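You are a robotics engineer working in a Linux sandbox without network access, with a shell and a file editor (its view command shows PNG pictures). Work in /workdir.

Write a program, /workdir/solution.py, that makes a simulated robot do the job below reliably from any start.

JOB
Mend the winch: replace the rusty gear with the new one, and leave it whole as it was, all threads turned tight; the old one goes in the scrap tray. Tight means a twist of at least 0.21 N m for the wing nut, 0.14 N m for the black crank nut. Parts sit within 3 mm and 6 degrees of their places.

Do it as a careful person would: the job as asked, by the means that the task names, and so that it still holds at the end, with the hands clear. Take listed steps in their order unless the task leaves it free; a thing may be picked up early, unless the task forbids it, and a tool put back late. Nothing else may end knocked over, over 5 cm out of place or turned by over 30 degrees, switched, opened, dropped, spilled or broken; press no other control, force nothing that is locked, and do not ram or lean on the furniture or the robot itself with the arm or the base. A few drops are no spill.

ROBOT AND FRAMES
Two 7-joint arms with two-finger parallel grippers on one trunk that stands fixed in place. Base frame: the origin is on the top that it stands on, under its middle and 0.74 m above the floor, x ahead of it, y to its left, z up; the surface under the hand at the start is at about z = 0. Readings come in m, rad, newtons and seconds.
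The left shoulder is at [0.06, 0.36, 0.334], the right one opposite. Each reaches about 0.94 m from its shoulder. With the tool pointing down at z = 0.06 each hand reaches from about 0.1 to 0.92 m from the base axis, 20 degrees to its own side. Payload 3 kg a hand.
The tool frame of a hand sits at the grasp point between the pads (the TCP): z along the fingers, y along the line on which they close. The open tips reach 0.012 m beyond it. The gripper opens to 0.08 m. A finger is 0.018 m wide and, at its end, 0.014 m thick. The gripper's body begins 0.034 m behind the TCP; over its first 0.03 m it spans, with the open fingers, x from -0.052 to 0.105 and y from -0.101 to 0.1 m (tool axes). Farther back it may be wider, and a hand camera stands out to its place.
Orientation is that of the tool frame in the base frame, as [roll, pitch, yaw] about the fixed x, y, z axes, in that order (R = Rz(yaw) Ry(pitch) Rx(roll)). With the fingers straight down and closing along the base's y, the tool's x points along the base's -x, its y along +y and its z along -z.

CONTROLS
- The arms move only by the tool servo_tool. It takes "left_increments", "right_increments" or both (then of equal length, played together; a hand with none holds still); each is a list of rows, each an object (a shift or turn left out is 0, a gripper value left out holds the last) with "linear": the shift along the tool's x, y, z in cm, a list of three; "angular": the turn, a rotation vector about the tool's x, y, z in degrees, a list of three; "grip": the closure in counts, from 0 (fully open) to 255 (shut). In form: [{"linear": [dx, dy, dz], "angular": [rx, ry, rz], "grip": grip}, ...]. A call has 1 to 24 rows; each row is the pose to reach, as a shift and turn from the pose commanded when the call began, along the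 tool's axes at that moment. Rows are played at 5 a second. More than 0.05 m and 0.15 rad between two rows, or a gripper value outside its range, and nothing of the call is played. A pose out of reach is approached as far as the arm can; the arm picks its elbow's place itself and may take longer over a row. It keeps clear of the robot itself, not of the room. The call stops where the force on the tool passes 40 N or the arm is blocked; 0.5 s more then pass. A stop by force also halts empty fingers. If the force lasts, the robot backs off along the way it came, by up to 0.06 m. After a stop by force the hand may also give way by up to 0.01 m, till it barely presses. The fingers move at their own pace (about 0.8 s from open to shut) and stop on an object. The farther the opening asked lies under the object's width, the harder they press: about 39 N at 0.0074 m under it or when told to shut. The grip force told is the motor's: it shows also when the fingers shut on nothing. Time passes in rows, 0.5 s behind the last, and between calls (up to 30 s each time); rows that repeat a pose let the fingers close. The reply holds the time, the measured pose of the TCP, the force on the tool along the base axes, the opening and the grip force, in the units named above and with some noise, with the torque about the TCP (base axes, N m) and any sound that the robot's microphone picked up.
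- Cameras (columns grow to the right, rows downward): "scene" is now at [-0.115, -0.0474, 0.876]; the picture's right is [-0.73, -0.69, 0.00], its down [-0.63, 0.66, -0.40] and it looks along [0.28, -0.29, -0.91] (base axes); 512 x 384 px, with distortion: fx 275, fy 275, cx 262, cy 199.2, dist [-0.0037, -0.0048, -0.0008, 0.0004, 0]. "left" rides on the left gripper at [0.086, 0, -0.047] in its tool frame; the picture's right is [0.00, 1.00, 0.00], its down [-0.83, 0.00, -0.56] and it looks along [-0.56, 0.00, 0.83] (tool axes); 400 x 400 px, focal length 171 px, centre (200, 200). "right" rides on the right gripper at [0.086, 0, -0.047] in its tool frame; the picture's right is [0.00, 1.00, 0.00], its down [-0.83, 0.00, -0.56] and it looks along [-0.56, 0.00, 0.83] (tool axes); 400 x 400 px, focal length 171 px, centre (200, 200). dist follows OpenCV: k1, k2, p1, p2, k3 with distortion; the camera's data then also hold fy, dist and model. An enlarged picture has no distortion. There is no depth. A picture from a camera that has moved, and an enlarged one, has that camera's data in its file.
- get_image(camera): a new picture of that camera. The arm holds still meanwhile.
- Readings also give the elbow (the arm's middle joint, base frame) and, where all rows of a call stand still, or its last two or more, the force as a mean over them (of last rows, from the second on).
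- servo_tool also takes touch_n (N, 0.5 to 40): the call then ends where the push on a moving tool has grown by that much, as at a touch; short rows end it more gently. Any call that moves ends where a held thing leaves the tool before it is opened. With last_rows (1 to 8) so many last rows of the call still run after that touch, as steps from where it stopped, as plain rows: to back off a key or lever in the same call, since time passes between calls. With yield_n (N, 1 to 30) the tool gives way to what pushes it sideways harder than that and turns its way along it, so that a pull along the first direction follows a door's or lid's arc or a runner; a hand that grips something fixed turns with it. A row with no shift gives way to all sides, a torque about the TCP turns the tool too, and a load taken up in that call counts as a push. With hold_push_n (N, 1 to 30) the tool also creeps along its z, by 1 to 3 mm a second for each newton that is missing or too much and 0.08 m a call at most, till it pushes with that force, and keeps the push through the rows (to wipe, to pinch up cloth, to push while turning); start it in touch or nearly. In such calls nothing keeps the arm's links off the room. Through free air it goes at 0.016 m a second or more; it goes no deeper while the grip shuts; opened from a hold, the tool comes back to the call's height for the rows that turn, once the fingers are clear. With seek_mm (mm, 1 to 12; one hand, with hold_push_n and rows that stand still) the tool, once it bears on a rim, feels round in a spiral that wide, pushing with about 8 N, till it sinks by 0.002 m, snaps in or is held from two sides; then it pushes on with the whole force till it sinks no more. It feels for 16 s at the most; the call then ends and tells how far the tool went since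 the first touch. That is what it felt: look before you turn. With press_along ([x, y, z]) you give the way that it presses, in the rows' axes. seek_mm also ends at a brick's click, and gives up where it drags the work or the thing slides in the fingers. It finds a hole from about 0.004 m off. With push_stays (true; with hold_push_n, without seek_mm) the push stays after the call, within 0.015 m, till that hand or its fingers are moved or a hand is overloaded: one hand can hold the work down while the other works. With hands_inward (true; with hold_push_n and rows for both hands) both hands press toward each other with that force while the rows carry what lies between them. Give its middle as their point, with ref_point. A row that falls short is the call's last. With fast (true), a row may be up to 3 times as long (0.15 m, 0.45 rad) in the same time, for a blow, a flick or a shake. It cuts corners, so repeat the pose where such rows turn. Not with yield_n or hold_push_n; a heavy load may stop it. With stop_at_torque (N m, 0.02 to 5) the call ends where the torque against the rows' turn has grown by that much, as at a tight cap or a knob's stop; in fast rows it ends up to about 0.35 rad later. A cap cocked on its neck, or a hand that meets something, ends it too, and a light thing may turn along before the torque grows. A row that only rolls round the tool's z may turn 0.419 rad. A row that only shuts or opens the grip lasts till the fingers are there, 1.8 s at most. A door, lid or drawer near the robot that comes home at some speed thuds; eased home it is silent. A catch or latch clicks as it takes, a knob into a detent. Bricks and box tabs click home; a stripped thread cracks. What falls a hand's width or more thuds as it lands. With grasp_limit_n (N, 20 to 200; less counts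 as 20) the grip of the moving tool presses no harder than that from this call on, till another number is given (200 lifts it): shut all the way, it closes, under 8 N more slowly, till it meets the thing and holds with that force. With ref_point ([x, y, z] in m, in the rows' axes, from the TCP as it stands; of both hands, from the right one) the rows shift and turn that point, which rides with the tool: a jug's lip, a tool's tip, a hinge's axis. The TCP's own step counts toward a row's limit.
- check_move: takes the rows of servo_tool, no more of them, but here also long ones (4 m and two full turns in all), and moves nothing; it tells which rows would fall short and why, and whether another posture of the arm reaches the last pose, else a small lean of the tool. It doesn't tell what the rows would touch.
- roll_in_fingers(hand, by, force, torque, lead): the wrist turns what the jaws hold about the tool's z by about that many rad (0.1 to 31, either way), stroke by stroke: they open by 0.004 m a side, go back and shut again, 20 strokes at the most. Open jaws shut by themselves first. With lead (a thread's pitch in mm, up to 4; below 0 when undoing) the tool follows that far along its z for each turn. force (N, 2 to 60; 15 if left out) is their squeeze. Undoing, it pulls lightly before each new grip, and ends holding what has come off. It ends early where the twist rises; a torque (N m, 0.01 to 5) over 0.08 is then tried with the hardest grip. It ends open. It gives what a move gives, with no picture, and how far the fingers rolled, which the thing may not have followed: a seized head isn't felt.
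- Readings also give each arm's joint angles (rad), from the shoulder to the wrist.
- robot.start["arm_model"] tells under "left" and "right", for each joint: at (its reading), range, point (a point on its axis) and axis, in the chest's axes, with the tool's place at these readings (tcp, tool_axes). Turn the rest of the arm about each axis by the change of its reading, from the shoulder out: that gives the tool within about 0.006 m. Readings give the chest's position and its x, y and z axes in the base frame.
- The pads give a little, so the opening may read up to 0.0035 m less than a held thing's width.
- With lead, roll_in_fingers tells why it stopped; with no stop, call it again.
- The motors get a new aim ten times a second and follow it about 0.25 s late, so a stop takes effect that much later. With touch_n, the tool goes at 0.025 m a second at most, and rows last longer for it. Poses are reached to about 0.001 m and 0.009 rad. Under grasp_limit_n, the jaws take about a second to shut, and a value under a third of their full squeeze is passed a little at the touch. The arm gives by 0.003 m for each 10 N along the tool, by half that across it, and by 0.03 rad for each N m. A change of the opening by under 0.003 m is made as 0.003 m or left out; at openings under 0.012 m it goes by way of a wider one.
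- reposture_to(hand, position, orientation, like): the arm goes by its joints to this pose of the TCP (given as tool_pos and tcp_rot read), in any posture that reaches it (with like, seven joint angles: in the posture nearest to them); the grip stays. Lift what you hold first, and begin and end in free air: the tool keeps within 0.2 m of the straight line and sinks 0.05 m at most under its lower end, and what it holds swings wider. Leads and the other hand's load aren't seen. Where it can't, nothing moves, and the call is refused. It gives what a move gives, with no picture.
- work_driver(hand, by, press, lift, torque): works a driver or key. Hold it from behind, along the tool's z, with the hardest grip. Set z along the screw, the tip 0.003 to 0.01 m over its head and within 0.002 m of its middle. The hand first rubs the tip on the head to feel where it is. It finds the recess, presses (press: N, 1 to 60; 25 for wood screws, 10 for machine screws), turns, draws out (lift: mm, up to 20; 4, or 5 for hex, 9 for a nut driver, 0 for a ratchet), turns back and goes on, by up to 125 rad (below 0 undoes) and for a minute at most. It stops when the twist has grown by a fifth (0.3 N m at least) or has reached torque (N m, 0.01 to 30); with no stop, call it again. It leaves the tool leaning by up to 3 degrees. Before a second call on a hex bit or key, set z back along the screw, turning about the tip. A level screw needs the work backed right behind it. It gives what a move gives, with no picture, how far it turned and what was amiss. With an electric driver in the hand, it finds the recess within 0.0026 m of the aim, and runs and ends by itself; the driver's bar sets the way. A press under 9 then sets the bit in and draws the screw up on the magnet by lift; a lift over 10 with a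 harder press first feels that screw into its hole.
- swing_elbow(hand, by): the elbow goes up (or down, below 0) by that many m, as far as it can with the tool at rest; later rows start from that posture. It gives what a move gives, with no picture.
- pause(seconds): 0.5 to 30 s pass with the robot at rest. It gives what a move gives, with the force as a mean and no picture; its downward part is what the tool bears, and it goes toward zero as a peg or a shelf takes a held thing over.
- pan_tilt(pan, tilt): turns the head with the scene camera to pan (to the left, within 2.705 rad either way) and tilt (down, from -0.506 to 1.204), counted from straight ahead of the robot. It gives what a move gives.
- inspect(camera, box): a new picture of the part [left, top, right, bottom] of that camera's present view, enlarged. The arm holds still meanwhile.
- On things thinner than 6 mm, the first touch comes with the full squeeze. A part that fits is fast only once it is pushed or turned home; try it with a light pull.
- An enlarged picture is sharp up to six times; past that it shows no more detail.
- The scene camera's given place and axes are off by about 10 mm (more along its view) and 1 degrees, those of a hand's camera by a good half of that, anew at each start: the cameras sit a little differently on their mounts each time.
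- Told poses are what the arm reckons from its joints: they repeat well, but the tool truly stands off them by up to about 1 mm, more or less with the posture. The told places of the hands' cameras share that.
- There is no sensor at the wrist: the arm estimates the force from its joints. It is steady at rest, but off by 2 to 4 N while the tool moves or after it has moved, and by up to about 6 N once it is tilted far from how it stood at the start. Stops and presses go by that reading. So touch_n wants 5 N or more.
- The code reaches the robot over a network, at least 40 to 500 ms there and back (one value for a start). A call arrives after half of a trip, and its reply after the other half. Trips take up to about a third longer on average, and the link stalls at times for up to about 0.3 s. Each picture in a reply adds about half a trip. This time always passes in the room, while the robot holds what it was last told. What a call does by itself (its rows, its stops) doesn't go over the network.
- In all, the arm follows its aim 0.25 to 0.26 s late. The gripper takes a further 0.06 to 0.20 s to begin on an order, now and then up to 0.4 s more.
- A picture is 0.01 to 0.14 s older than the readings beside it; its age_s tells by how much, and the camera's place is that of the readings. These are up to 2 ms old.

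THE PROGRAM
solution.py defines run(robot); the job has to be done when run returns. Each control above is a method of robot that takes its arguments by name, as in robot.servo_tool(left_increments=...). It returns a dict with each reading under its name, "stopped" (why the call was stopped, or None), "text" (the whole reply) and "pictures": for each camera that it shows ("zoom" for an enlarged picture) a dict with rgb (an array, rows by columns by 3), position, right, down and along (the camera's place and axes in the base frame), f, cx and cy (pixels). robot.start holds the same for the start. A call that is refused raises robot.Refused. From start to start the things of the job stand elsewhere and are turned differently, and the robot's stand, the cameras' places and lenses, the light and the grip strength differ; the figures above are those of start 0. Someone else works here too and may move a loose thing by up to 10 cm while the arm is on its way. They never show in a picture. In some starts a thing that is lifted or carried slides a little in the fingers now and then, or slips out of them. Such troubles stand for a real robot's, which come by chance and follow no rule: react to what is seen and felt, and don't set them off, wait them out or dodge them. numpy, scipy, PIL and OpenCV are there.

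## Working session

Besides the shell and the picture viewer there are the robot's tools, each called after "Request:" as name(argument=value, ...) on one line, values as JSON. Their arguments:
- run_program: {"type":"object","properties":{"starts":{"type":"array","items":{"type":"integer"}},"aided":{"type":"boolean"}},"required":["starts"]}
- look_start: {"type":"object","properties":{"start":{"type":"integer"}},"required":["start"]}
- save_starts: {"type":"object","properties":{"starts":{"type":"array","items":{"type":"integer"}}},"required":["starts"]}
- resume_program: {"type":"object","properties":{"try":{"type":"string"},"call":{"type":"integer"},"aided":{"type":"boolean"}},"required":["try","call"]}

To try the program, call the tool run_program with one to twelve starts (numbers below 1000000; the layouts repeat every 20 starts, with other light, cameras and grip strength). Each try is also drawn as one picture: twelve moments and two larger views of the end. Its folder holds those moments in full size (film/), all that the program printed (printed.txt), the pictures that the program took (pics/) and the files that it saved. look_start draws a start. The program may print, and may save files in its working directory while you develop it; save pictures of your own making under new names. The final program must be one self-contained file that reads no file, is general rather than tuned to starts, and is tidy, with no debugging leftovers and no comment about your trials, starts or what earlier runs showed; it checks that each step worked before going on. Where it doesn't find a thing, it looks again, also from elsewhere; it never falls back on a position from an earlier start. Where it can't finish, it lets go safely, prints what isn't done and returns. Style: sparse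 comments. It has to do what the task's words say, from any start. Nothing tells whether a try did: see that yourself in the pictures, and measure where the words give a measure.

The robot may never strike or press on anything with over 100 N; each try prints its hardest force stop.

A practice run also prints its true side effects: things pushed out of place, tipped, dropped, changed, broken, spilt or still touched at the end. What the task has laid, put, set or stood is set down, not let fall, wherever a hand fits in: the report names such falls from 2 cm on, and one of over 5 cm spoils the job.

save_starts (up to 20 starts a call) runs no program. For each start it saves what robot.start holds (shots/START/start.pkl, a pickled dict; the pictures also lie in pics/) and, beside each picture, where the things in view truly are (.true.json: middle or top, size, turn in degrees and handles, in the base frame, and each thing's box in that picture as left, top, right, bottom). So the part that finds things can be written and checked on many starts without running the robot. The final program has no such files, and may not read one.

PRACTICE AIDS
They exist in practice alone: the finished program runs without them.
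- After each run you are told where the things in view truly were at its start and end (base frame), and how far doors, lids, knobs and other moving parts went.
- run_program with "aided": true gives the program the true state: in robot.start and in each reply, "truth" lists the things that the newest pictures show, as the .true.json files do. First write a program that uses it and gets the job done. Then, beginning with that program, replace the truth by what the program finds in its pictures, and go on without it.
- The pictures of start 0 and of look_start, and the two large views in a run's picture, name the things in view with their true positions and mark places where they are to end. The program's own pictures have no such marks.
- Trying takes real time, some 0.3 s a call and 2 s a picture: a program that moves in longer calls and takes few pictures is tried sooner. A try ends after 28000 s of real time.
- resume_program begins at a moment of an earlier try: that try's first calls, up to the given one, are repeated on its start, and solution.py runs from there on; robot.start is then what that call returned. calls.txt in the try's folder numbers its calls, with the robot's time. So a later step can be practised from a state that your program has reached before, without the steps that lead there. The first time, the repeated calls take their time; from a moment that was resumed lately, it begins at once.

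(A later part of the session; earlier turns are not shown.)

```bash
cd /workdir; cat src/10_geometry.py src/20_shapes.py src/35_colour.py
```

```text
import contextlib
import itertools
import math

import cv2
import numpy as np
from scipy.optimize import least_squares
from scipy.spatial.transform import Rotation

PI = math.pi
X, Y, Z = np.eye(3)


def wrap(a, period=2 * PI):
    return (a + period / 2) % period - period / 2


def norm(v):
    return float(np.linalg.norm(v))


def unit(v):
    return v / (np.linalg.norm(v, axis=-1, keepdims=True) + 1e-12)


def turn(vector):
    return Rotation.from_rotvec(vector).as_matrix()


def turn_vector(R):
    return Rotation.from_matrix(R).as_rotvec()


def pose(p=(0, 0, 0), R=None):
    T = np.eye(4)
    T[:3, 3] = p
    if R is not None:
        T[:3, :3] = R
    return T


def level(p, yaw=0.0):
    return pose(p, turn(yaw * Z))


def inverse(T):
    return pose(-T[:3, :3].T @ T[:3, 3], T[:3, :3].T)


def apply(T, points):
    return np.asarray(points, float) @ T[:3, :3].T + T[:3, 3]


def moved(T, shift):
    return pose(T[:3, 3] + shift, T[:3, :3])


def heading(T):
    return math.atan2(T[1, 0] - T[0, 1], T[0, 0] + T[1, 1])


def lean(T):
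    return math.acos(np.clip(T[2, 2], -1, 1))


def circle(count):
    a = (np.arange(count) + 0.5) * 2 * PI / count
    return np.c_[np.cos(a), np.sin(a), np.zeros(count)]


class Shape:
    """Edge samples, round walls and convex solids of a rigid thing, in metres."""

    def __init__(self, spacing=0.002, roughness=0.00025):
        self.spacing, self.roughness = spacing, roughness
        self.edges = np.zeros((0, 4, 3))  # point, tangent, normals of the two faces
        self.blunt = np.zeros(0, bool)  # such edges show only in the outline
        self.walls, self.solids = [], []

    def edge(self, points, tangent, first, second):
        block = np.stack(np.broadcast_arrays(points, tangent, first, second), 1)
        self.edges = np.concatenate([self.edges, block])
        self.blunt = np.r_[self.blunt, np.zeros(len(block), bool)]
        return self

    def rounded(self):
        self.blunt[:] = True
        return self

    def line(self, a, b, first, second):
        count = max(1, int(norm(b - a) / self.spacing + 0.3))
        steps = (np.arange(count)[:, None] + 0.5) / count
        return self.edge(a + steps * (b - a), unit(b - a), first, second)

    def ring(self, x, y, radius, z, face=Z, outer=False):
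        out = circle(max(12, int(2 * PI * radius / self.spacing)))
        return self.edge([x, y, z] + radius * out, np.cross(Z, out), face, out if outer else face)

    def outline(self, corners, z, face=Z):
        corners = np.c_[corners, np.full(len(corners), z)]
        for a, b in zip(corners, np.roll(corners, -1, 0)):
            self.line(a, b, face, face)
        return self

    def prism(self, corners, low, high, edges='top foot sides'):
        corners = np.c_[corners, np.zeros(len(corners))]
        nexts = np.roll(corners, -1, 0)
        outs = unit(np.cross(nexts - corners, Z))
        for a, b, out, before in zip(corners, nexts, outs, np.roll(outs, 1, 0)):
            if 'top' in edges:
                self.line(a + high * Z, b + high * Z, Z, out)
            if 'foot' in edges:
                self.line(a + low * Z, b + low * Z, -Z, out)
            if 'sides' in edges:
                self.line(a + low * Z, a + high * Z, before, out)
        planes = np.r_[np.c_[outs, -(outs * corners).sum(1)], [[0, 0, 1, -high], [0, 0, -1, low]]]
        self.solids.append((planes, np.r_[corners + low * Z, corners + high * Z]))
        return self

    def box(self, x0, x1, y0, y1, low, high, edges='top foot sides'):
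        return self.prism(np.array([[x0, y0], [x1, y0], [x1, y1], [x0, y1]]), low, high, edges)

    def cylinder(self, x, y, radius, low, high, edges='top foot sides'):
        if 'top' in edges:
            self.ring(x, y, radius, high, Z, True)
        if 'foot' in edges:
            self.ring(x, y, radius, low, -Z, True)
        if 'sides' in edges:
            self.walls.append((np.array([x, y, low]), np.array([x, y, high]), radius))
        return self.prism([x, y] + radius * circle(16)[:, :2], low, high, '')

    def add(self, other, T=np.eye(4)):
        edges = other.edges @ T[:3, :3].T
        edges[:, 0] += T[:3, 3]
        self.edges, self.blunt = np.concatenate([self.edges, edges]), np.r_[self.blunt, other.blunt]
        self.walls += [(apply(T, a), apply(T, b), radius) for a, b, radius in other.walls]
        self.solids += [(planes @ inverse(T), apply(T, hull)) for planes, hull in other.solids]
        return self

    def corners(self):
        return np.concatenate([hull for _, hull in self.solids])

    def hides(self, points, eye):
        hidden = np.zeros(len(points), bool)
        for planes, _ in self.solids:
            start = points @ planes[:, :3].T + planes[:, 3] + 0.0003
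            slope = planes[:, :3] @ eye + planes[:, 3] + 0.0003 - start
            cross = -start / np.where(abs(slope) < 1e-12, 1e-12, slope)
            enter = np.where(slope < 0, cross, 0).max(1).clip(0)
            leave = np.where(slope >= 0, cross, 1).min(1).clip(None, 1)
            hidden |= enter < leave
        return hidden

    def seen_from(self, eye):
        """Points and tangents of the edges and outlines that are visible from eye."""
        sight = unit(eye - self.edges[:, 0])
        facing = np.einsum('ni,nki->nk', sight, self.edges[:, 2:]) > 0.03
        found = [self.edges[facing.any(1) & ~(self.blunt & facing.all(1)), :2]]
        for a, b, radius in self.walls:
            axis = unit(b - a)
            across = eye - a - axis * (axis @ (eye - a))
            if norm(across) > 2 * radius:
                c = radius / norm(across)
                count = max(1, int(norm(b - a) / self.spacing + 0.3))
                middle = a + (np.arange(count)[:, None] + 0.5) / count * (b - a) + radius * c * unit(across)
                side = radius * math.sqrt(1 - c * c) * np.cross(axis, unit(across))
                found += [np.stack(np.broadcast_arrays(middle + s * side, axis), 1) for s in (-1, 1)]
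        found = np.concatenate(found)
        found = found[~self.hides(found[:, 0], eye)]
        return found[:, 0], found[:, 1]


# The winch's axes: x from the drum to the spindle, y toward the crank's handle, z up.
STUD, SPINDLE, DRUM, PIN_TOP = 0.076, 0.029, -0.025, 0.109
UPRIGHT = pose(R=np.array([X, Z, -Y]).T)
SIDEWAYS = pose(R=np.array([Y, Z, X]).T)


def hexagon(flat):
    return circle(6)[:, :2] * flat / math.cos(PI / 6)


def frame_shape():
    s = Shape(0.003).box(-0.0952, 0.0952, -0.0501, 0.0501, 0.0068, 0.0092).rounded().box(-0.094, 0.094, -0.049, 0.049, 0, 0.007, '')
    s.spacing = 0.002
    for x in (-STUD, STUD):
        s.cylinder(x, 0, 0.007, 0.009, 0.054, 'top sides').cylinder(x, 0, 0.0029, 0.054, 0.066, 'sides')
    s.cylinder(DRUM, 0, 0.041, 0.012, 0.024, '').cylinder(DRUM, 0, 0.034, 0.024, 0.0521, 'top')
    s.cylinder(SPINDLE, 0, 0.009, 0.009, 0.012, 'top').cylinder(SPINDLE, 0, 0.0044, 0.012, 0.1, 'sides')
    return s.cylinder(SPINDLE, 0, 0.004, 0.1, 0.109, 'sides')


def plate_shape():
    s = Shape().box(-0.092, 0.092, -0.023, 0.023, 0, 0.004)
    s.box(-0.0498, 0.0498, 0.0234, 0.0258, 0, 0.0116).box(-0.0498, 0.0498, -0.0258, -0.0234, 0, 0.0116)
    for x, radius in ((-STUD, 0.0033), (STUD, 0.0033), (DRUM, 0.0049), (SPINDLE, 0.0117)):
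        s.ring(x, 0, radius, 0.004).ring(x, 0, radius, 0, -Z)
    return s


def gear_shape():
    s = Shape(0.0015).cylinder(0, 0, 0.0135, 0, 0.012, '').cylinder(0, 0, 0.011, 0.012, 0.0715)
    s.prism(hexagon(0.0085), 0.0715, 0.087, 'top sides')
    return s.ring(0, 0, 0.005, 0.087).ring(0, 0, 0.005, 0, -Z)


def knob_shape():
    s = Shape(0.0015, 0.0005).cylinder(0, 0, 0.0148, 0, 0.0148, 'foot sides')
    return s.ring(0, 0, 0.0133, 0.016).ring(0, 0, 0.004, 0, -Z)


def crank_shape():
    s = Shape(0.0015).box(-0.0089, 0.0089, 0.012, 0.085, 0.003, 0.004, 'top foot').rounded()
    s.cylinder(0, 0, 0.0155, 0, 0.016).outline(hexagon(0.0087), 0.016).outline(hexagon(0.0087), 0, -Z)
    return s.cylinder(0, 0.075, 0.0102, 0.01, 0.046, 'sides')


def wing_shape():
    s = Shape(0.001).cylinder(0, 0, 0.0075, 0, 0.01).ring(0, 0, 0.0033, 0.01).ring(0, 0, 0.0033, 0, -Z)
    profile = np.array([[7.5, 3.3], [16, 9.3], [16.5, 17], [14.8, 18.7], [10.3, 18.8], [6.2, 10]]) / 1000
    blade = Shape(0.001).prism(profile, -0.0016, 0.0016, 'top foot')
    return s.add(blade, UPRIGHT).add(blade, level(0 * Z, PI) @ UPRIGHT)


def tray_shape():
    arcs = circle(12)[:, :2]
    outer, inner = (np.sign(arcs) * [0.0635, 0.0482] + radius * arcs for radius in (0.0119, 0.0099))
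    s = Shape(0.004, 0.001).prism(outer, 0.003, 0.0345, 'top foot').rounded().outline(inner, 0.0345)
    s.solids.clear()
    for x, y in ((-0.075, -0.06), (0.073, 0.058)):
        s.box(x, x + 0.002, -0.054, 0.054, 0, 0.0345, '').box(-0.069, 0.069, y, y + 0.002, 0, 0.0345, '')
    return s.prism(outer, 0, 0.004, '')


def finger_shape(width):
    """The clear edges of both fingers in the tool's axes; lengths in mm from the pad's face."""
    lines = (((9, 1, 10.1), (9, 13, 10.1)), ((9, 9.5, -4), (9, 9.5, 9)), ((9, 14.35, -4), (9, 14.35, 9)),
             ((-9, 1, -4.75), (-9, 7, -4.75)), ((-9, 0.25, -4.5), (-9, 0.25, 1)), ((-8, 8, -5.5), (8, 8, -5.5)),
             ((9, 15.9, -5.5), (9, 23.6, -17.5)), ((-9, 8, -5.5), (-9, 15.7, -17.5)))
    blocks = (((0.3, -4.7), (14.3, -4.7), (14.3, 10), (0.3, 10)), ((20, -34), (26.5, -34), (26.5, -22), (15.8, -5.5), (8.1, -5.5)))
    s = Shape(0.001)
    for side in (-1, 1):
        for ends in lines:
            a, b = (np.array(ends) / 1000 + width / 2 * Y - 0.0008 * Z) * [1, side, 1]
            s.line(a, b, X, X)
        for corners in blocks:
            corners = (np.array(corners) / 1000 + [width / 2, -0.0005]) * [side, 1]
            s.add(Shape().prism(corners[::side], -0.009, 0.009, ''), SIDEWAYS)
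    return s.box(-0.052, 0.052, -0.1, 0.1, -0.036, -0.034, '')


def colours(view):
    """Masks of the colours that matter, judged against the bench's wood."""
    logs = np.log(view.image + 8)
    red, blue, light = logs[..., 0] - logs[..., 1], logs[..., 2] - logs[..., 1], logs.mean(2)
    woody = (abs(red - 0.2) < 0.12) & (abs(blue + 0.37) < 0.16)
    usual = [np.median(c[woody]) for c in (red, blue, light)] if woody.mean() > 0.03 else (0.2, -0.37, 4.6)
    red, blue, light = red - usual[0], blue - usual[1], light - usual[2]
    pale = (abs(red + 0.17) < 0.12) & (blue > 0.17) & (blue < 0.56)
    return {'wood': (abs(red) < 0.08) & (abs(blue - 0.01) < 0.15),
            'blue': (red < -0.26) & (blue > 0.56),
            'gold': blue < -0.33,
            'red': (red > 0.38) & (blue > -0.15),
            'rust': (red > 0.12) & (blue > -0.05) & (light < -0.2),
            'black': (red < 0.05) & (blue > 0.1) & (blue < 0.6) & (light < -0.45),
            'steel': pale & (light > -0.45)}


def blobs(view, colour, z, least, most):
    """The pixels in the middle of the patches of a colour, largest first, whose area (m2) at height z is in that range."""
    mask = cv2.morphologyEx(colours(view)[colour].astype(np.uint8), cv2.MORPH_CLOSE, np.ones((5, 5), np.uint8))
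    _, _, stats, middles = cv2.connectedComponentsWithStats(mask)
    found = []
    for pixels, uv in sorted(zip(stats[1:, cv2.CC_STAT_AREA], middles[1:] + 0.5), key=lambda patch: -patch[0]):
        point = view.on_level(uv, z)
        if pixels > 5 and least < pixels / view.scale(point) ** 2 < most and -0.05 < point[0] < 0.7 and abs(point[1]) < 0.8:
            found.append(uv)
    return found


def colour_share(view, colour, shape, T):
    mask = view.cover(shape, T)
    return colours(view)[colour][mask].sum() / max(mask.sum(), 1)


class Bench:
    """A map of the bench from above. What isn't seen as bare wood is taken to rise steeply."""
    CELL, ORIGIN = 0.005, np.array([-0.15, -1.0])

    def __init__(self):
        x, y = np.meshgrid(np.arange(-0.15, 0.8, self.CELL), np.arange(-1.0, 1.0, self.CELL), indexing='ij')
        self.cells = np.stack([x, y, 0 * x], -1)
        self.bare = np.zeros(x.shape, bool)

    def learn(self, *views):
        for view in views:
            uv = view.project(self.cells)
            wood = sample(colours(view)['wood'].astype(np.float32), uv.clip(-10, 2000)) > 0.5
            near = self.distance(view.camera()[:3, 3]) < 0.55
            self.bare |= cv2.morphologyEx((wood & near & view.inside(uv)).astype(np.uint8), cv2.MORPH_OPEN, np.ones((3, 3), np.uint8)) > 0

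    def is_bare(self, point):
        return self.bare[self.distance(point) < 0.05].mean() > 0.8

    def distance(self, point):
        return np.linalg.norm(self.cells[..., :2] - point[:2], axis=2)

    def index(self, points):
        cells = np.round((points[..., :2] - self.ORIGIN) / self.CELL).astype(np.int32)
        return cells.clip(0, np.array(self.bare.shape, np.int32) - 1)

    def footprint(self, points, margin=0.0):
        mask = cv2.fillConvexPoly(np.zeros(self.bare.shape, np.uint8), cv2.convexHull(self.index(points)[:, ::-1].copy()), 1)
        return self.widened(mask, margin) > 0

    def widened(self, field, margin):
        return cv2.dilate(field, cv2.getStructuringElement(cv2.MORPH_ELLIPSE, (2 * round(margin / self.CELL) + 1,) * 2))

    def strange(self):
        return cv2.morphologyEx((~self.bare).astype(np.uint8), cv2.MORPH_OPEN, np.ones((4, 4), np.uint8))

    def back(self):
        return np.flatnonzero(self.bare.sum(1) > 60).max(initial=0)

    def elbow_room(self):
        """How far each place is from the unknown things before the robot, and from what may lie along the back edge."""
        clutter = self.strange() * (self.cells[..., 0] > 0.2)
        clutter[max(self.back() - 20, 0):] = 1
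        return cv2.distanceTransform(1 - clutter, cv2.DIST_L2, 5) * self.CELL

    def heights(self, things, margin):
        strange = self.strange()
        depth = cv2.dilate(cv2.distanceTransform(strange, cv2.DIST_L2, 5), np.ones((1, 25), np.uint8))
        behind = np.cumsum(strange * (self.cells[..., 0] > 0.2), 0)  # a thing may lean back over bare wood
        field = (2 * self.CELL * np.maximum(depth * strange, behind) - 0.0005).clip(None, 0.27).astype(np.float32)
        field[self.back() + 1:] = 0.27  # a wall may rise behind the bench
        for shape, T in things:
            for _, hull in shape.solids:
                points = apply(T, hull)
                field[self.footprint(points) & (field < points[:, 2].max())] = points[:, 2].max()
        return self.widened(field, margin)

    def overlap(self, field, poses, points):
        """How deep the points reach into the field at each of the poses."""
        world = points @ poses[:, :3, :3].transpose(0, 2, 1) + poses[:, None, :3, 3]
        cells = self.index(world)
        return (field[cells[..., 0], cells[..., 1]] - world[..., 2]).max(1)
```

```bash
cd /workdir; cat src/30_vision.py; dev/build.sh dev/log.py; cat dev/sum.sh dev/show.sh dev/ctx.sh; cat dev/resume.py; cat dev/x_drop.py; cat /tmp/tests.py
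```

```text
def sample(image, uv):
    """Bilinear values of image at an (n, k, 2) array of pixel places."""
    uv = (uv - 0.5).astype(np.float32)
    return cv2.remap(image, uv[..., 0], uv[..., 1], cv2.INTER_LINEAR, borderMode=cv2.BORDER_REPLICATE)


class Mount:
    """Where a hand's camera sits on its tool: as told, and the measured correction."""

    def __init__(self, told):
        self.told, self.error = told, np.zeros(6)

    def true(self):
        return self.told @ pose(self.error[:3], turn(self.error[3:]))


def camera_pose(picture):
    axes = np.c_[picture['right'], picture['down'], picture['along']]
    return pose(picture['position'], Rotation.from_matrix(axes).as_matrix())


class View:
    """A picture with its camera; for a hand's camera also the tool's pose and its fingers."""

    def __init__(self, picture, mount=None, width=None, place=None):
        self.rgb = np.ascontiguousarray(picture['rgb'][:, :, :3])
        self.image = cv2.GaussianBlur(self.rgb.astype(np.float32), (0, 0), 0.8)
        self.size = np.array(self.rgb.shape[1::-1])
        self.f, self.centre = picture['f'], np.array([picture['cx'], picture['cy']])
        self.mount, self.told, self.fingers, self.maps = mount, camera_pose(picture), None, {}
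        if mount:
            self.tool = self.told @ inverse(mount.told)
            if place is not None:
                self.tool[:3, 3] = place
            if width is not None:
                self.fingers = finger_shape(width)

    def camera(self):
        return self.tool @ self.mount.true() if self.mount else self.told

    def project(self, points):
        c = apply(inverse(self.camera()), points)
        return self.f * c[..., :2] / np.maximum(c[..., 2:], 1e-3) + self.centre

    def on_level(self, uv, z):
        T = self.camera()
        rays = np.concatenate([(uv - self.centre) / self.f, np.ones(uv.shape[:-1] + (1,))], -1) @ T[:3, :3].T
        return T[:3, 3] + rays * ((z - T[2, 3]) / np.minimum(rays[..., 2:], -1e-3))

    def inside(self, uv, margin=3):
        return ((uv > margin) & (uv < self.size - margin)).all(-1)

    def visible(self, shape, T, others=()):
        """Visible edge points of a shape (its own axes), with their pixels and normals."""
        eye = self.camera()[:3, 3]
        points, tangents = shape.seen_from(apply(inverse(T), eye))
        world = apply(T, points)
        uv = self.project(world)
        along = self.project(apply(T, points + 1e-4 * tangents)) - uv
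        keep = self.inside(uv)
        if self.fingers and shape is not self.fingers:
            others = list(others) + [(self.fingers, self.tool)]
        for other, at in others:
            keep &= ~other.hides(apply(inverse(at), world), apply(inverse(at), eye))
        return points[keep], uv[keep], unit(along[keep])[:, ::-1] * [1, -1]

    def edges(self, uv, normals, reach):
        """The clearest edge near each pixel along its normal: offset and contrast."""
        steps = np.arange(-math.ceil(reach) - 1.5, math.ceil(reach) + 1.6, 0.5)
        line = uv[:, None] + steps[:, None] * normals[:, None]
        along = (normals[:, ::-1] * [1, -1])[:, None]
        values = sum(sample(self.image, line + k * along) for k in (-1.5, 0, 1.5)) / 3
        slope = np.linalg.norm(values[:, 4:] - values[:, :-4], axis=2)
        steps, rows = steps[2:-2], np.arange(len(uv))
        contrast = slope / (values[:, 2:-2].mean(2) + 30)
        peak = (slope[:, 1:-1] >= slope[:, :-2]) & (slope[:, 1:-1] > slope[:, 2:])
        merit = peak * np.sqrt(contrast[:, 1:-1].clip(0, 0.5)) * np.exp(-0.7 * (steps[1:-1] / reach) ** 2)
        best = merit.argmax(1) + 1
        a, b, c = (slope[rows, best + k] for k in (-1, 0, 1))
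        offset = steps[best] + (0.25 * (a - c) / np.minimum(a - 2 * b + c, -1e-6)).clip(-0.5, 0.5)
        return offset, contrast[rows, best] * peak[rows, best - 1]

    def ridges(self, radius):
        """Edge strength for eight directions of the normal, spread by radius pixels."""
        radius = max(1, round(radius))
        if radius not in self.maps:
            gx, gy = (cv2.Sobel(self.image, cv2.CV_32F, k, 1 - k) / 4 for k in (1, 0))
            light = self.image.mean(2) + 30
            slopes = [np.linalg.norm(math.cos(k * PI / 8) * gx + math.sin(k * PI / 8) * gy, axis=2) / light for k in range(8)]
            disc = cv2.getStructuringElement(cv2.MORPH_ELLIPSE, (2 * radius - 1,) * 2)
            strengths = [np.sqrt(((slopes[k] - 1.5 * slopes[k - 4] - 0.03) / 0.2).clip(0, 1)) for k in range(8)]
            maps = np.stack([cv2.GaussianBlur(cv2.dilate(s, disc), (0, 0), 0.3 + radius / 2) for s in strengths])
            maps[:, [0, -1]] = maps[:, :, [0, -1]] = 0
            self.maps[radius] = maps
        return self.maps[radius]

    def scale(self, point):
        """Pixels a metre at that point."""
        return self.f / max(0.03, apply(inverse(self.camera()), point)[2])

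    def cover(self, shape, T):
        """Mask of the pixels that the shape fills."""
        mask = np.zeros(self.rgb.shape[:2], np.uint8)
        for _, hull in shape.solids:
            corners = self.project(apply(T, hull)).clip(-5000, 5000)
            cv2.fillConvexPoly(mask, cv2.convexHull(corners.astype(np.int32)), 1)
        return mask > 0


def grid(span, step, axes=(X, Y)):
    ticks = np.arange(-round(span / step), round(span / step) + 1) * step
    return np.stack(np.meshgrid(*[ticks] * len(axes)), -1).reshape(-1, len(axes)) @ np.array(axes)


def search(views, shape, poses, shifts, step, others=()):
    """Each pose at its best shift, as (score, pose), the best first."""
    ranked = []
    for T in poses:
        total, count = np.zeros(len(shifts)), 1e-9
        for view in views:
            points, _, normals = view.visible(shape, T, others)
            if len(points) < 10:
                continue
            few = np.linspace(0, len(points) - 1, min(len(points), 200)).astype(int)
            bins = np.round(np.arctan2(normals[few, 1], normals[few, 0]) * 8 / PI).astype(int) % 8
            back = inverse(view.camera())
            c = (apply(back @ T, points[few]) + (shifts @ back[:3, :3].T)[:, None]).astype(np.float32)
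            u, v = ((view.f * c[..., k] / c[..., 2] + view.centre[k]).clip(0, view.size[k] - 1).astype(int) for k in (0, 1))
            total += view.ridges(0.7 * step * view.scale(T[:3, 3]))[bins, v, u].sum(1)
            count += len(few)
        best = total.argmax()
        ranked.append((total[best] / count, moved(T, shifts[best])))
    return sorted(ranked, key=lambda entry: -entry[0])


def edge_rows(view, shape, T, reach, others):
    """Pixel misfits of the edges, their weights, and their slopes by the pose and by the mount."""
    points, uv, normals = view.visible(shape, T, others)
    if not len(points):
        return np.zeros(0), np.zeros(0), np.zeros((0, 6)), np.zeros((0, 6))
    slack = max(1.0, view.scale(T[:3, 3]) * shape.roughness)
    offset, contrast = view.edges(uv, normals, reach * slack)
    camera, arms = view.camera(), points @ T[:3, :3].T
    c = apply(inverse(camera), arms + T[:3, 3])
    pull = view.f / c[:, 2:] * np.c_[normals, -(normals * c[:, :2]).sum(1) / c[:, 2]] / slack
    outer = pull @ camera[:3, :3].T
    trust = ((contrast - 0.03) / 0.1).clip(0, 1)
    return offset / slack, trust, np.c_[outer, np.cross(arms, outer)], -np.c_[pull, np.cross(c, pull)]


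def support(views, shape, T, others=()):
    """The share of the shape's edges that the pictures show in place, each direction counting alike."""
    rows = [edge_rows(view, shape, T, 1.5, others) for view in views]
    miss, trust, slopes, _ = (np.concatenate(column) for column in zip(*rows))
    ways = unit(slopes[:, :2])
    weights = 1 / (((ways @ ways.T) ** 8).sum(1) + 10)
    return weights @ (trust * np.exp(-(miss / 1.2) ** 2)) / max(weights.sum(), 1.5)


def fit(views, shape, T, spread, others=(), prior=None, axes=np.eye(3), mount=None, reaches=(5, 3, 2, 1.5, 1.5)):
    """Refines a pose on the edges; spread is its play about prior (shifts and turns along axes).
    With mount, that is corrected too, with the fingers as a second witness."""
    prior = T if prior is None else prior
    frame = np.kron(np.eye(2), axes)
    stiffness = np.zeros((12, 12))
    stiffness[:6, :6] = frame @ np.diag(np.array(spread, float) ** -2) @ frame.T
    stiffness[6:, 6:] = np.diag(np.repeat([0.01, 0.015], 3) ** -2 if mount else np.full(6, 1e18))
    for reach in reaches:
        rows = [edge_rows(view, shape, T, reach, others) for view in views] if shape else []
        for view in views if mount else ():
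            miss, trust, by_pose, by_mount = edge_rows(view, view.fingers, view.tool, reach, ())
            rows.append((miss, trust, 0 * by_pose, by_mount))
        miss, trust, by_pose, by_mount = (np.concatenate(column) for column in zip(*rows))
        slopes = np.c_[by_pose, by_mount]
        if not mount:
            trust = trust / math.sqrt(1 + trust.sum() / 4)  # neighbouring edges err alike
        off = np.r_[T[:3, 3] - prior[:3, 3], turn_vector(T[:3, :3] @ prior[:3, :3].T), mount.error if mount else np.zeros(6)]
        step = np.zeros(12)
        for _ in range(6):
            weighted = slopes.T * (trust / (1 + ((miss - slopes @ step) / (0.35 * reach)) ** 2) ** 2 / 2)
            step = np.linalg.solve(weighted @ slopes + stiffness, weighted @ miss - stiffness @ off)
        T = pose(T[:3, 3] + step[:3], turn(step[3:6]) @ T[:3, :3])
        if mount:
            mount.error = mount.error + step[6:]
    return T


def turned(T, angles, axis=Z):
    return [pose(T[:3, 3], turn(a * axis) @ T[:3, :3]) for a in angles]


def match(views, shape, poses, shifts, step, spread, others=(), axes=np.eye(3), tries=3):
    """The best supported pose near any of the poses, and its support."""
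    fits = [fit(views, shape, T, spread, others, axes=axes) for _, T in search(views, shape, poses, shifts, step, others)[:tries]]
    return max(((T, support(views, shape, T, others)) for T in fits), key=lambda entry: entry[1])


def sight_fingers(views):
    """Corrects a mount by the fingers alone, starting from the picture that shows them best."""
    mount, found = views[0].mount, []
    for view in views:
        mount.error = np.zeros(6)
        axes = view.camera()[:3, :3]
        for span, step in ((0.009, 0.0015), (0.002, 0.0005)):
            shifts = grid(span, step, axes.T * [[1.5], [1.5], [3]])
            T = search([view], view.fingers, [view.tool], shifts, 1.5 * step)[0][1]
            mount.error[:3] -= axes.T @ (T[:3, 3] - view.tool[:3, 3])
        fit([view], None, np.eye(4), np.ones(6), mount=mount)
        found.append((sum(support([each], each.fingers, each.tool) for each in views), mount.error))
    mount.error = max(found, key=lambda entry: entry[0])[1]
    fit(views, None, np.eye(4), np.ones(6), mount=mount, reaches=(2, 1.5))


def reconcile(views, shape, poses):
    """Corrects a mount until its pictures agree on one pose, given the pose that each shows."""
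    mount, corners, T = views[0].mount, shape.corners()[::12], poses[0]
    tips = [apply(view.tool, fingertips(0.04)) for view in views]

    def pixels(poses):
        return np.concatenate([np.r_[view.project(apply(T, corners)), view.project(p) / 2] for view, T, p in zip(views, poses, tips)])

    def misfit(x):
        mount.error = x[:6]
        return (pixels([T @ pose(x[6:9], turn(x[9:]))] * len(views)) - seen).ravel()

    seen = pixels(poses)
    x = least_squares(misfit, np.r_[mount.error, np.zeros(6)], x_scale=1e-3).x
    mount.error = x[:6]
    return fit(views, shape, T @ pose(x[6:9], turn(x[9:])), np.full(6, 0.01), mount=mount, reaches=(3, 2, 1.5, 1.5))
2000 solution.py
#!/bin/bash
# sum.sh run-prefix: one block per run
for r in /workdir/runs/$1*; do
 echo "$(basename $r) tw: $(grep -E '^     twist|^== step' $r/log.txt | awk '/^==/{if(t)printf "%s ",t; t=""} /twist/{t=$2"@"$4} END{print t}') wig $(grep -c 'hold_=4' $r/log.txt) rep $(grep -c reposture $r/log.txt) slid $(grep -c 'slid True' $r/log.txt)/$(grep -c 'SLID?' $r/log.txt) short $(grep -c 'fall short' $r/log.txt) minq $(grep -A1 -E 'inspect' $r/log.txt | grep -oE 'q 0\.[0-9]+' | sort | head -3 | tr -d 'q' | tr '\n' ' ') $(grep -o 'hardest press.*' $r/log.txt | tail -1) $(grep -oE 'limit at [0-9]+ N' $r/log.txt | tr '\n' ' ')"
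done
#!/bin/bash
# show.sh run first-step [last-step]: condensed log
awk -v a="$2" -v b="${3:-$2}" '/^== step/{s=$3} s>=a&&s<=b' /workdir/runs/$1/log.txt | sed -e 's/servo_tool //; s/ lean / l/; s/ yaw / y/; s/  */ /g; s/ q3 [-0-9.]*//; s/ (right hand)//; s/ (left hand)//' | cut -c1-${W:-170}
#!/bin/bash
# ctx.sh run pattern nth before after
n=$(grep -nE "$2" /workdir/runs/$1/log.txt | sed -n "${3:-1}p" | cut -d: -f1)
sed -n "$((n-${4:-8})),$((n+${5:-3}))p" /workdir/runs/$1/log.txt | grep -v "${X:-^        T}" | sed -e 's/servo_tool //; s/ lean / l/; s/ yaw / y/; s/  */ /g; s/ (right hand)//; s/ (left hand)//; s/ ey [-0-9.]*//; s/ tq [-0-9.]*//; s/ q7 [-0-9.]*//; s/the force on the tool passed its//; s/(the readings are.*//' | cut -c1-${W:-190}
"""resume.py run step [extras...]: builds a solution that goes on from that step; prints the call to resume at."""
import sys, re, subprocess
run, step = sys.argv[1], int(sys.argv[2])
call = int(re.search(r'== step %d .*after call (\d+)' % step, open('/workdir/runs/%s/log.txt' % run).read())[1])
open('/tmp/resume_tail.py', 'w').write('\nRESUME = (%r, %d, %d)\n' % (open('/workdir/runs/%s/job%02d.bin' % (run, step), 'rb').read(), step, call))
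subprocess.run(['/workdir/dev/build.sh', 'dev/log.py', '/tmp/resume_tail.py'] + sys.argv[3:])
print('resume', run, 'call', call)

def truth_of(job, part):
    r = job.robot._r.get_image(camera='scene')
    ts = [t for t in r.get('truth', []) if 'centre' in t and t['name'].split()[-1] == part.name.split()[-1] and part.name.split()[0] in t['name']]
    _Log.calls += 1
    return ' & '.join('%s y%s t%s' % (t['centre'], t['yaw'], t['tilt']) for t in ts)


def drop(job, part, height, tilt, where):
    arm = job.arm
    plan = job.choose(part, *job.spots(part, [arm], False), [arm])
    job.take_up(part, plan)
    hold = inverse(part.in_hand)
    a = arm.over(np.array([*where, 0]) + (hold[2, 3] + height) * Z, np.clip(arm.wrist(arm.goal), -1, 1)) @ pose(R=turn(tilt * Y))
    job.travel(arm, moved(a, 0.03 * Y))
    part, arm.held = arm.held, None
    arm.play([moved(a, k * 0.015 * Y) for k in (2, 2, 1, 0, -1)], {1: arm.width + 0.008})
    part.pose, part.lost = arm.at @ part.in_hand, True


def mend(job, part):
    job.recover()
    for _ in range(5):
        log('   now', _pp(part.pose))
        places = np.array([job.winch.pose @ s for s in turned(part.seat, np.arange(0, 6, part.period or 1))])
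        plan = not part.fallen() and job.choose(part, places, np.zeros(len(places)), [job.arm], seats=True)
        if plan:
            return
        job.park(part, job.arms, [job.arm])
    raise Stuck('no good')


def run(robot):
    Job.__init__ = _resumed_init
    job = Job(_Proxy(robot))
    for k, (name, height, tilt, where) in enumerate(TESTS):
        part = eval('job.' + name)
        log('== step', k + 1, name)
        _Log.step = k + 1
        open('job%02d.bin' % _Log.step, 'wb').write(_state(job))
        if part.lost or part.fallen():
            continue
        try:
            drop(job, part, height, tilt, where)
            for attempt in range(5):
                try:
                    mend(job, part)
                    break
                except (Setback, job.robot.Refused) as e:
                    print('setback', e)
            print(k + 1, name, 'ok', _pp(part.pose))
        except (Stuck, Setback) as e:
            print(k + 1, name, 'FAILED', e)
            job.give_up()
        except Exception:
            print(_tb.format_exc()[-700:])
            return
TESTS = [('wings[0]', .04, .5, (.36, -.03)), ('knob', .06, .5, (.37, -.04)), ('new', .03, .4, (.38, -.03)), ('crank', .05, .5, (.40, -.02)),
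         ('wings[1]', .07, -.4, (.28, .03)), ('plate', .06, .3, (.47, -.13))]
```

Request:
run_program(starts=[178,173,174,164,161,177,171,163], aided=true)

```text
start 178: the program ran to its end; ended at 1329 s after 788 calls; force stops 2, the hardest at 40 N; side effects: none; picture: runs/035_start178/film.png
truly, at the start (base frame, m): winch frame middle [0.121, -0.142, 0.055], turned -10.0 degrees; new gear middle [0.236, -0.359, 0.044], turned 143.0 degrees; winch cover plate middle [0.121, -0.142, 0.06], turned -10.0 degrees; winch crank middle [0.156, -0.113, 0.106], turned -10.0 degrees; wing nut middle [0.046, -0.128, 0.067], turned -10.0 degrees; black crank nut middle [0.15, -0.148, 0.108], turned -10.0 degrees; leaflet middle [0.413, -0.246, 0.133], turned -95.0 degrees; oil can middle [0.48, 0.13, 0.093], turned -75.0 degrees; scrap tray middle [0.181, -0.546, 0.018], turned -83.0 degrees
truly, at the end (base frame, m): winch frame middle [0.124, -0.142, 0.055], turned -11.0 degrees; new gear middle [0.152, -0.148, 0.056], turned 107.0 degrees; winch cover plate middle [0.124, -0.141, 0.06], turned -11.0 degrees; winch crank middle [0.16, -0.113, 0.106], turned -14.0 degrees; wing nut middle [0.049, -0.127, 0.067], turned 128.0 degrees; wing nut middle [0.198, -0.156, 0.067], turned 105.0 degrees; black crank nut middle [0.152, -0.147, 0.108], turned -28.0 degrees; rusty gear middle [0.198, -0.564, 0.048], turned -143.0 degrees; winch scrap top [0.181, -0.546, 0.004], turned -83.0 degrees; scrap tray middle [0.181, -0.546, 0.018], turned -83.0 degrees; wire brush middle [0.47, -0.77, 0.02], turned -98.0 degrees; oil can middle [0.482, 0.134, 0.093], turned -83.0 degrees
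The winch is mended.
steps 17

start 173: the program ran to its end; ended at 1301 s after 684 calls; force stops 0; side effects: none; picture: runs/035_start173/film.png
truly, at the start (base frame, m): winch frame middle [0.213, 0.085, 0.055], turned -80.0 degrees; new gear middle [0.339, 0.052, 0.044], turned -90.0 degrees; winch cover plate middle [0.213, 0.085, 0.06], turned -80.0 degrees; winch crank middle [0.253, 0.062, 0.106], turned -80.0 degrees; wing nut middle [0.201, 0.16, 0.067], turned -80.0 degrees; wing nut middle [0.226, 0.01, 0.067], turned -80.0 degrees; black crank nut middle [0.218, 0.056, 0.108], turned -80.0 degrees; winch scrap top [0.262, -0.136, 0.004], turned 72.0 degrees; leaflet middle [0.501, 0.188, 0.133], turned -89.0 degrees; scrap tray middle [0.262, -0.136, 0.018], turned 72.0 degrees; oil can middle [0.63, 0.58, 0.093], turned -75.0 degrees; wire brush middle [0.62, -0.32, 0.02], turned -98.0 degrees
truly, at the end (base frame, m): winch frame middle [0.211, 0.071, 0.055], turned -82.0 degrees; new gear middle [0.215, 0.042, 0.056], turned -82.0 degrees; winch cover plate middle [0.211, 0.071, 0.06], turned -82.0 degrees; winch crank middle [0.25, 0.047, 0.106], turned -83.0 degrees; wing nut middle [0.2, 0.146, 0.067], turned 1.0 degrees; wing nut middle [0.222, -0.005, 0.067], turned -10.0 degrees; black crank nut middle [0.216, 0.042, 0.108], turned 87.0 degrees; rusty gear middle [0.268, -0.114, 0.048], turned -108.0 degrees; winch scrap top [0.262, -0.136, 0.004], turned 72.0 degrees; wire brush middle [0.62, -0.32, 0.02], turned -98.0 degrees; oil can middle [0.63, 0.58, 0.093], turned -75.0 degrees; scrap tray middle [0.262, -0.136, 0.018], turned 72.0 degrees
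Trying again: the right arm keeps winding up
Trying again: the right arm keeps winding up
Trying again: the right arm keeps winding up
The winch is mended.
steps 17

start 174: the program ran to its end; ended at 1248 s after 649 calls; force stops 0; side effects: none; picture: runs/035_start174/film.png
truly, at the start (base frame, m): winch frame middle [0.28, 0.259, 0.055], turned -96.0 degrees; new gear middle [0.279, 0.032, 0.044], turned -66.0 degrees; winch cover plate middle [0.28, 0.259, 0.06], turned -96.0 degrees; winch crank middle [0.312, 0.226, 0.106], turned -96.0 degrees; wing nut middle [0.289, 0.335, 0.067], turned -96.0 degrees; wing nut middle [0.272, 0.184, 0.067], turned -96.0 degrees; black crank nut middle [0.277, 0.23, 0.108], turned -96.0 degrees; winch scrap top [0.246, -0.18, 0.004], turned -118.0 degrees; leaflet middle [0.545, 0.156, 0.133], turned -99.0 degrees; oil can middle [0.63, 0.58, 0.093], turned -75.0 degrees
truly, at the end (base frame, m): winch frame middle [0.294, 0.262, 0.055], turned -96.0 degrees; new gear middle [0.291, 0.234, 0.056], turned -38.0 degrees; winch cover plate middle [0.294, 0.262, 0.06], turned -97.0 degrees; winch crank middle [0.325, 0.228, 0.106], turned -99.0 degrees; wing nut middle [0.302, 0.338, 0.067], turned -18.0 degrees; wing nut middle [0.285, 0.187, 0.067], turned -28.0 degrees; black crank nut middle [0.291, 0.233, 0.108], turned -82.0 degrees; rusty gear middle [0.27, -0.167, 0.048], turned -117.0 degrees; winch scrap top [0.246, -0.18, 0.004], turned -118.0 degrees; wire brush middle [0.62, -0.32, 0.02], turned -98.0 degrees; scrap tray middle [0.246, -0.18, 0.018], turned -118.0 degrees; oil can middle [0.63, 0.58, 0.093], turned -75.0 degrees
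The winch is mended.
steps 17

start 164: the program ran to its end; ended at 1273 s after 698 calls; force stops 0; side effects: none; picture: runs/035_start164/film.png
truly, at the start (base frame, m): winch frame middle [0.263, 0.213, 0.055], turned -107.0 degrees; new gear middle [0.321, 0.057, 0.044], turned 31.0 degrees; winch cover plate middle [0.263, 0.213, 0.06], turned -107.0 degrees; winch crank middle [0.288, 0.175, 0.106], turned -107.0 degrees; black crank nut middle [0.254, 0.185, 0.108], turned -107.0 degrees; winch scrap top [0.263, -0.165, 0.004], turned -174.0 degrees; oil can middle [0.63, 0.58, 0.093], turned -75.0 degrees; leaflet middle [0.473, 0.249, 0.133], turned -94.0 degrees
truly, at the end (base frame, m): winch frame middle [0.21, 0.052, 0.055], turned -96.0 degrees; new gear middle [0.207, 0.023, 0.056], turned 84.0 degrees; winch cover plate middle [0.269, -0.01, 0.012], turned -99.0 degrees; winch crank middle [0.501, -0.237, 0.024], turned -120.0 degrees; wing nut middle [0.261, 0.187, 0.01], turned -72.0 degrees; wing nut middle [0.407, -0.322, 0.01], turned -119.0 degrees; black crank nut middle [0.47, -0.099, 0.008], turned 154.0 degrees; rusty gear middle [0.285, -0.153, 0.048], turned -114.0 degrees; winch scrap top [0.265, -0.17, 0.004], turned -174.0 degrees; scrap tray middle [0.265, -0.17, 0.018], turned -174.0 degrees; leaflet middle [0.473, 0.249, 0.133], turned -94.0 degrees; oil can middle [0.63, 0.58, 0.093], turned -75.0 degrees
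Trying again: the wing nut slipped out of the fingers
Trying again: the cover plate slipped out of the fingers
Trying again: the cover plate is not where it was
Trying again: the cover plate is not where it was
Trying again: the cover plate is not where it was
Trying again: the cover plate is not where it was
Trying again: the cover plate is not where it was
Trying again: the cover plate is not where it was
Trying again: the cover plate is not where it was
Trying again: the cover plate is not where it was
Stopped: too many setbacks. Not done: fit the cover plate, fit the wing nut, fit the wing nut, fit the crank, fit the black nut, put the winch back, clear the hands.
steps 11

start 161: the program ran to its end; ended at 1286 s after 727 calls; force stops 0; side effects: none; picture: runs/035_start161/film.png
truly, at the start (base frame, m): winch frame middle [0.261, -0.226, 0.055], turned -57.0 degrees; new gear middle [0.308, -0.413, 0.044], turned 23.0 degrees; winch cover plate middle [0.261, -0.226, 0.06], turned -57.0 degrees; winch crank middle [0.307, -0.23, 0.106], turned -57.0 degrees; wing nut middle [0.22, -0.162, 0.067], turned -57.0 degrees; wing nut middle [0.303, -0.289, 0.067], turned -57.0 degrees; black crank nut middle [0.277, -0.25, 0.108], turned -57.0 degrees; rusty gear middle [0.277, -0.25, 0.056], turned -57.0 degrees; winch scrap top [0.237, -0.622, 0.004], turned -93.0 degrees; leaflet middle [0.491, -0.352, 0.133], turned -85.0 degrees; scrap tray middle [0.237, -0.622, 0.018], turned -93.0 degrees; oil can middle [0.58, 0.13, 0.093], turned -75.0 degrees; wire brush middle [0.57, -0.77, 0.02], turned -98.0 degrees
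truly, at the end (base frame, m): winch frame middle [0.261, -0.22, 0.055], turned -57.0 degrees; new gear middle [0.277, -0.244, 0.056], turned 122.0 degrees; winch cover plate middle [0.261, -0.221, 0.06], turned -57.0 degrees; winch crank middle [0.307, -0.226, 0.106], turned -59.0 degrees; wing nut middle [0.22, -0.156, 0.067], turned -77.0 degrees; wing nut middle [0.303, -0.283, 0.067], turned -60.0 degrees; black crank nut middle [0.277, -0.244, 0.108], turned -55.0 degrees; rusty gear middle [0.237, -0.623, 0.048], turned 147.0 degrees; scrap tray middle [0.237, -0.622, 0.018], turned -93.0 degrees; leaflet middle [0.491, -0.352, 0.133], turned -85.0 degrees; wire brush middle [0.57, -0.77, 0.02], turned -98.0 degrees
The winch is mended.
steps 17

start 177: the program ran to its end; ended at 1407 s after 640 calls; force stops 0; side effects: none; picture: runs/035_start177/film.png
truly, at the start (base frame, m): winch frame middle [0.297, 0.178, 0.055], turned -73.0 degrees; new gear middle [0.429, -0.031, 0.044], turned 134.0 degrees; winch cover plate middle [0.297, 0.178, 0.06], turned -73.0 degrees; winch crank middle [0.339, 0.161, 0.106], turned -73.0 degrees; black crank nut middle [0.305, 0.151, 0.108], turned -73.0 degrees; winch scrap top [0.194, -0.086, 0.004], turned -137.0 degrees; leaflet middle [0.585, 0.08, 0.133], turned -86.0 degrees; oil can middle [0.63, 0.48, 0.093], turned -75.0 degrees
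truly, at the end (base frame, m): winch frame middle [0.3, 0.173, 0.055], turned -73.0 degrees; new gear middle [0.308, 0.146, 0.056], turned 107.0 degrees; winch cover plate middle [0.301, 0.174, 0.06], turned -73.0 degrees; winch crank middle [0.342, 0.155, 0.106], turned -74.0 degrees; wing nut middle [0.278, 0.246, 0.067], turned -9.0 degrees; wing nut middle [0.323, 0.101, 0.067], turned -10.0 degrees; black crank nut middle [0.309, 0.146, 0.108], turned -72.0 degrees; rusty gear middle [0.184, -0.076, 0.048], turned -46.0 degrees; winch scrap top [0.194, -0.086, 0.004], turned -137.0 degrees; wire brush middle [0.62, -0.42, 0.02], turned -98.0 degrees
The winch is mended.
steps 17

start 171: the program ran to its end; ended at 1421 s after 670 calls; force stops 0; side effects: none; picture: runs/035_start171/film.png
truly, at the start (base frame, m): winch frame middle [0.236, 0.117, 0.055], turned -56.0 degrees; new gear middle [0.408, -0.019, 0.044], turned -113.0 degrees; winch cover plate middle [0.236, 0.117, 0.06], turned -56.0 degrees; winch crank middle [0.281, 0.113, 0.106], turned -56.0 degrees; wing nut middle [0.194, 0.181, 0.067], turned -56.0 degrees; wing nut middle [0.278, 0.054, 0.067], turned -56.0 degrees; black crank nut middle [0.252, 0.093, 0.108], turned -56.0 degrees; winch scrap top [0.233, -0.161, 0.004], turned -38.0 degrees; leaflet middle [0.592, -0.148, 0.133], turned -86.0 degrees; oil can middle [0.63, 0.38, 0.093], turned -75.0 degrees; scrap tray middle [0.233, -0.161, 0.018], turned -38.0 degrees
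truly, at the end (base frame, m): winch frame middle [0.238, 0.112, 0.055], turned -58.0 degrees; new gear middle [0.253, 0.087, 0.056], turned -118.0 degrees; winch cover plate middle [0.238, 0.112, 0.06], turned -58.0 degrees; winch crank middle [0.283, 0.105, 0.106], turned -59.0 degrees; wing nut middle [0.198, 0.176, 0.067], turned -21.0 degrees; wing nut middle [0.278, 0.047, 0.067], turned -17.0 degrees; black crank nut middle [0.253, 0.087, 0.108], turned 109.0 degrees; rusty gear middle [0.242, -0.15, 0.048], turned -68.0 degrees; winch scrap top [0.233, -0.161, 0.004], turned -38.0 degrees; oil can middle [0.63, 0.38, 0.093], turned -75.0 degrees; wire brush middle [0.62, -0.52, 0.02], turned -98.0 degrees
The winch is mended.
steps 17

start 163: the program ran to its end; ended at 1251 s after 692 calls; force stops 0; side effects: none; picture: runs/035_start163/film.png
truly, at the start (base frame, m): winch frame middle [0.294, 0.166, 0.055], turned -24.0 degrees; new gear middle [0.313, 0.014, 0.044], turned 132.0 degrees; winch cover plate middle [0.294, 0.166, 0.06], turned -24.0 degrees; winch crank middle [0.335, 0.187, 0.106], turned -24.0 degrees; wing nut middle [0.364, 0.136, 0.067], turned -24.0 degrees; black crank nut middle [0.321, 0.154, 0.108], turned -24.0 degrees; rusty gear middle [0.321, 0.155, 0.056], turned -24.0 degrees; winch scrap top [0.23, -0.154, 0.004], turned -162.0 degrees; leaflet middle [0.599, 0.17, 0.133], turned -84.0 degrees; oil can middle [0.63, 0.58, 0.093], turned -75.0 degrees
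truly, at the end (base frame, m): winch frame middle [0.292, 0.165, 0.055], turned -27.0 degrees; new gear middle [0.318, 0.152, 0.056], turned 152.0 degrees; winch cover plate middle [0.293, 0.165, 0.06], turned -27.0 degrees; winch crank middle [0.335, 0.183, 0.106], turned -29.0 degrees; wing nut middle [0.225, 0.2, 0.067], turned 7.0 degrees; wing nut middle [0.36, 0.131, 0.067], turned -13.0 degrees; black crank nut middle [0.318, 0.152, 0.108], turned 139.0 degrees; rusty gear middle [0.246, -0.133, 0.048], turned -42.0 degrees; winch scrap top [0.23, -0.154, 0.004], turned -162.0 degrees; wire brush middle [0.62, -0.32, 0.02], turned -98.0 degrees; oil can middle [0.63, 0.58, 0.093], turned -75.0 degrees; scrap tray middle [0.23, -0.154, 0.018], turned -162.0 degrees
Trying again: the winch is not where it was
Trying again: the crank is not where it was
The winch is mended.
steps 17
```

```bash
cd /workdir; dev/sum.sh 035; grep -nE '^== step|^!!' runs/035_start164/log.txt
```

```text
035_start161 tw: 0.45@-51 0.54@-38 0.33@-4  wig 2 rep 0 slid 0/3 short 30 minq  0.52  0.58  0.60   
035_start163 tw: 0.34@-27 0.47@-32 0.49@1  wig 0 rep 0 slid 0/3 short 0 minq  0.21  0.24  0.55   
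035_start164 tw:  wig 0 rep 3 slid 2/8 short 0 minq  0.06  0.26  0.27   
035_start171 tw: 0.43@-50 0.45@-31 0.30@-2  wig 1 rep 1 slid 1/3 short 0 minq  0.33  0.65  0.67   
035_start173 tw: 0.49@-31 0.37@-32 0.47@-1  wig 0 rep 13 slid 0/0 short 0 minq  0.55  0.64  0.65   
035_start174 tw: 0.45@-31 0.43@-33 0.31@2  wig 0 rep 1 slid 0/6 short 5 minq  0.59  0.66  0.67   
035_start177 tw: 0.46@-36 0.33@-24 0.41@-2  wig 1 rep 0 slid 0/6 short 0 minq  0.61  0.67  0.68   
035_start178 tw: 0.44@-32 0.45@-45 0.28@-6  wig 1 rep 2 slid 2/6 short 40 minq  0.58  0.59  0.61   limit at 40 N limit at 40 N 
1:== step 1 survey after call 0
45:== step 2 make_room after call 31
77:== step 3 outer after call 51
105:== step 4 take_off black nut after call 69
177:== step 5 take_off crank after call 119
217:== step 6 take_off wing nut after call 141
323:== step 7 take_off wing nut after call 214
400:!! Trying again: the wing nut slipped out of the fingers
499:== step 8 take_off cover plate after call 298
526:!! Trying again: the cover plate slipped out of the fingers
626:== step 9 scrap after call 358
660:== step 10 put_on new gear after call 377
701:== step 11 put_on cover plate after call 400
716:!! Trying again: the cover plate is not where it was
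812:!! Trying again: the cover plate is not where it was
899:!! Trying again: the cover plate is not where it was
986:!! Trying again: the cover plate is not where it was
1075:!! Trying again: the cover plate is not where it was
1165:!! Trying again: the cover plate is not where it was
1254:!! Trying again: the cover plate is not where it was
1337:!! Trying again: the cover plate is not where it was
1342:!! Stopped: too many setbacks. Not done: fit the cover plate, fit the wing nut, fit the wing nut, fit the crank, fit the black nut, put the winch back, clear the hands.
1343:!! steps 11
```

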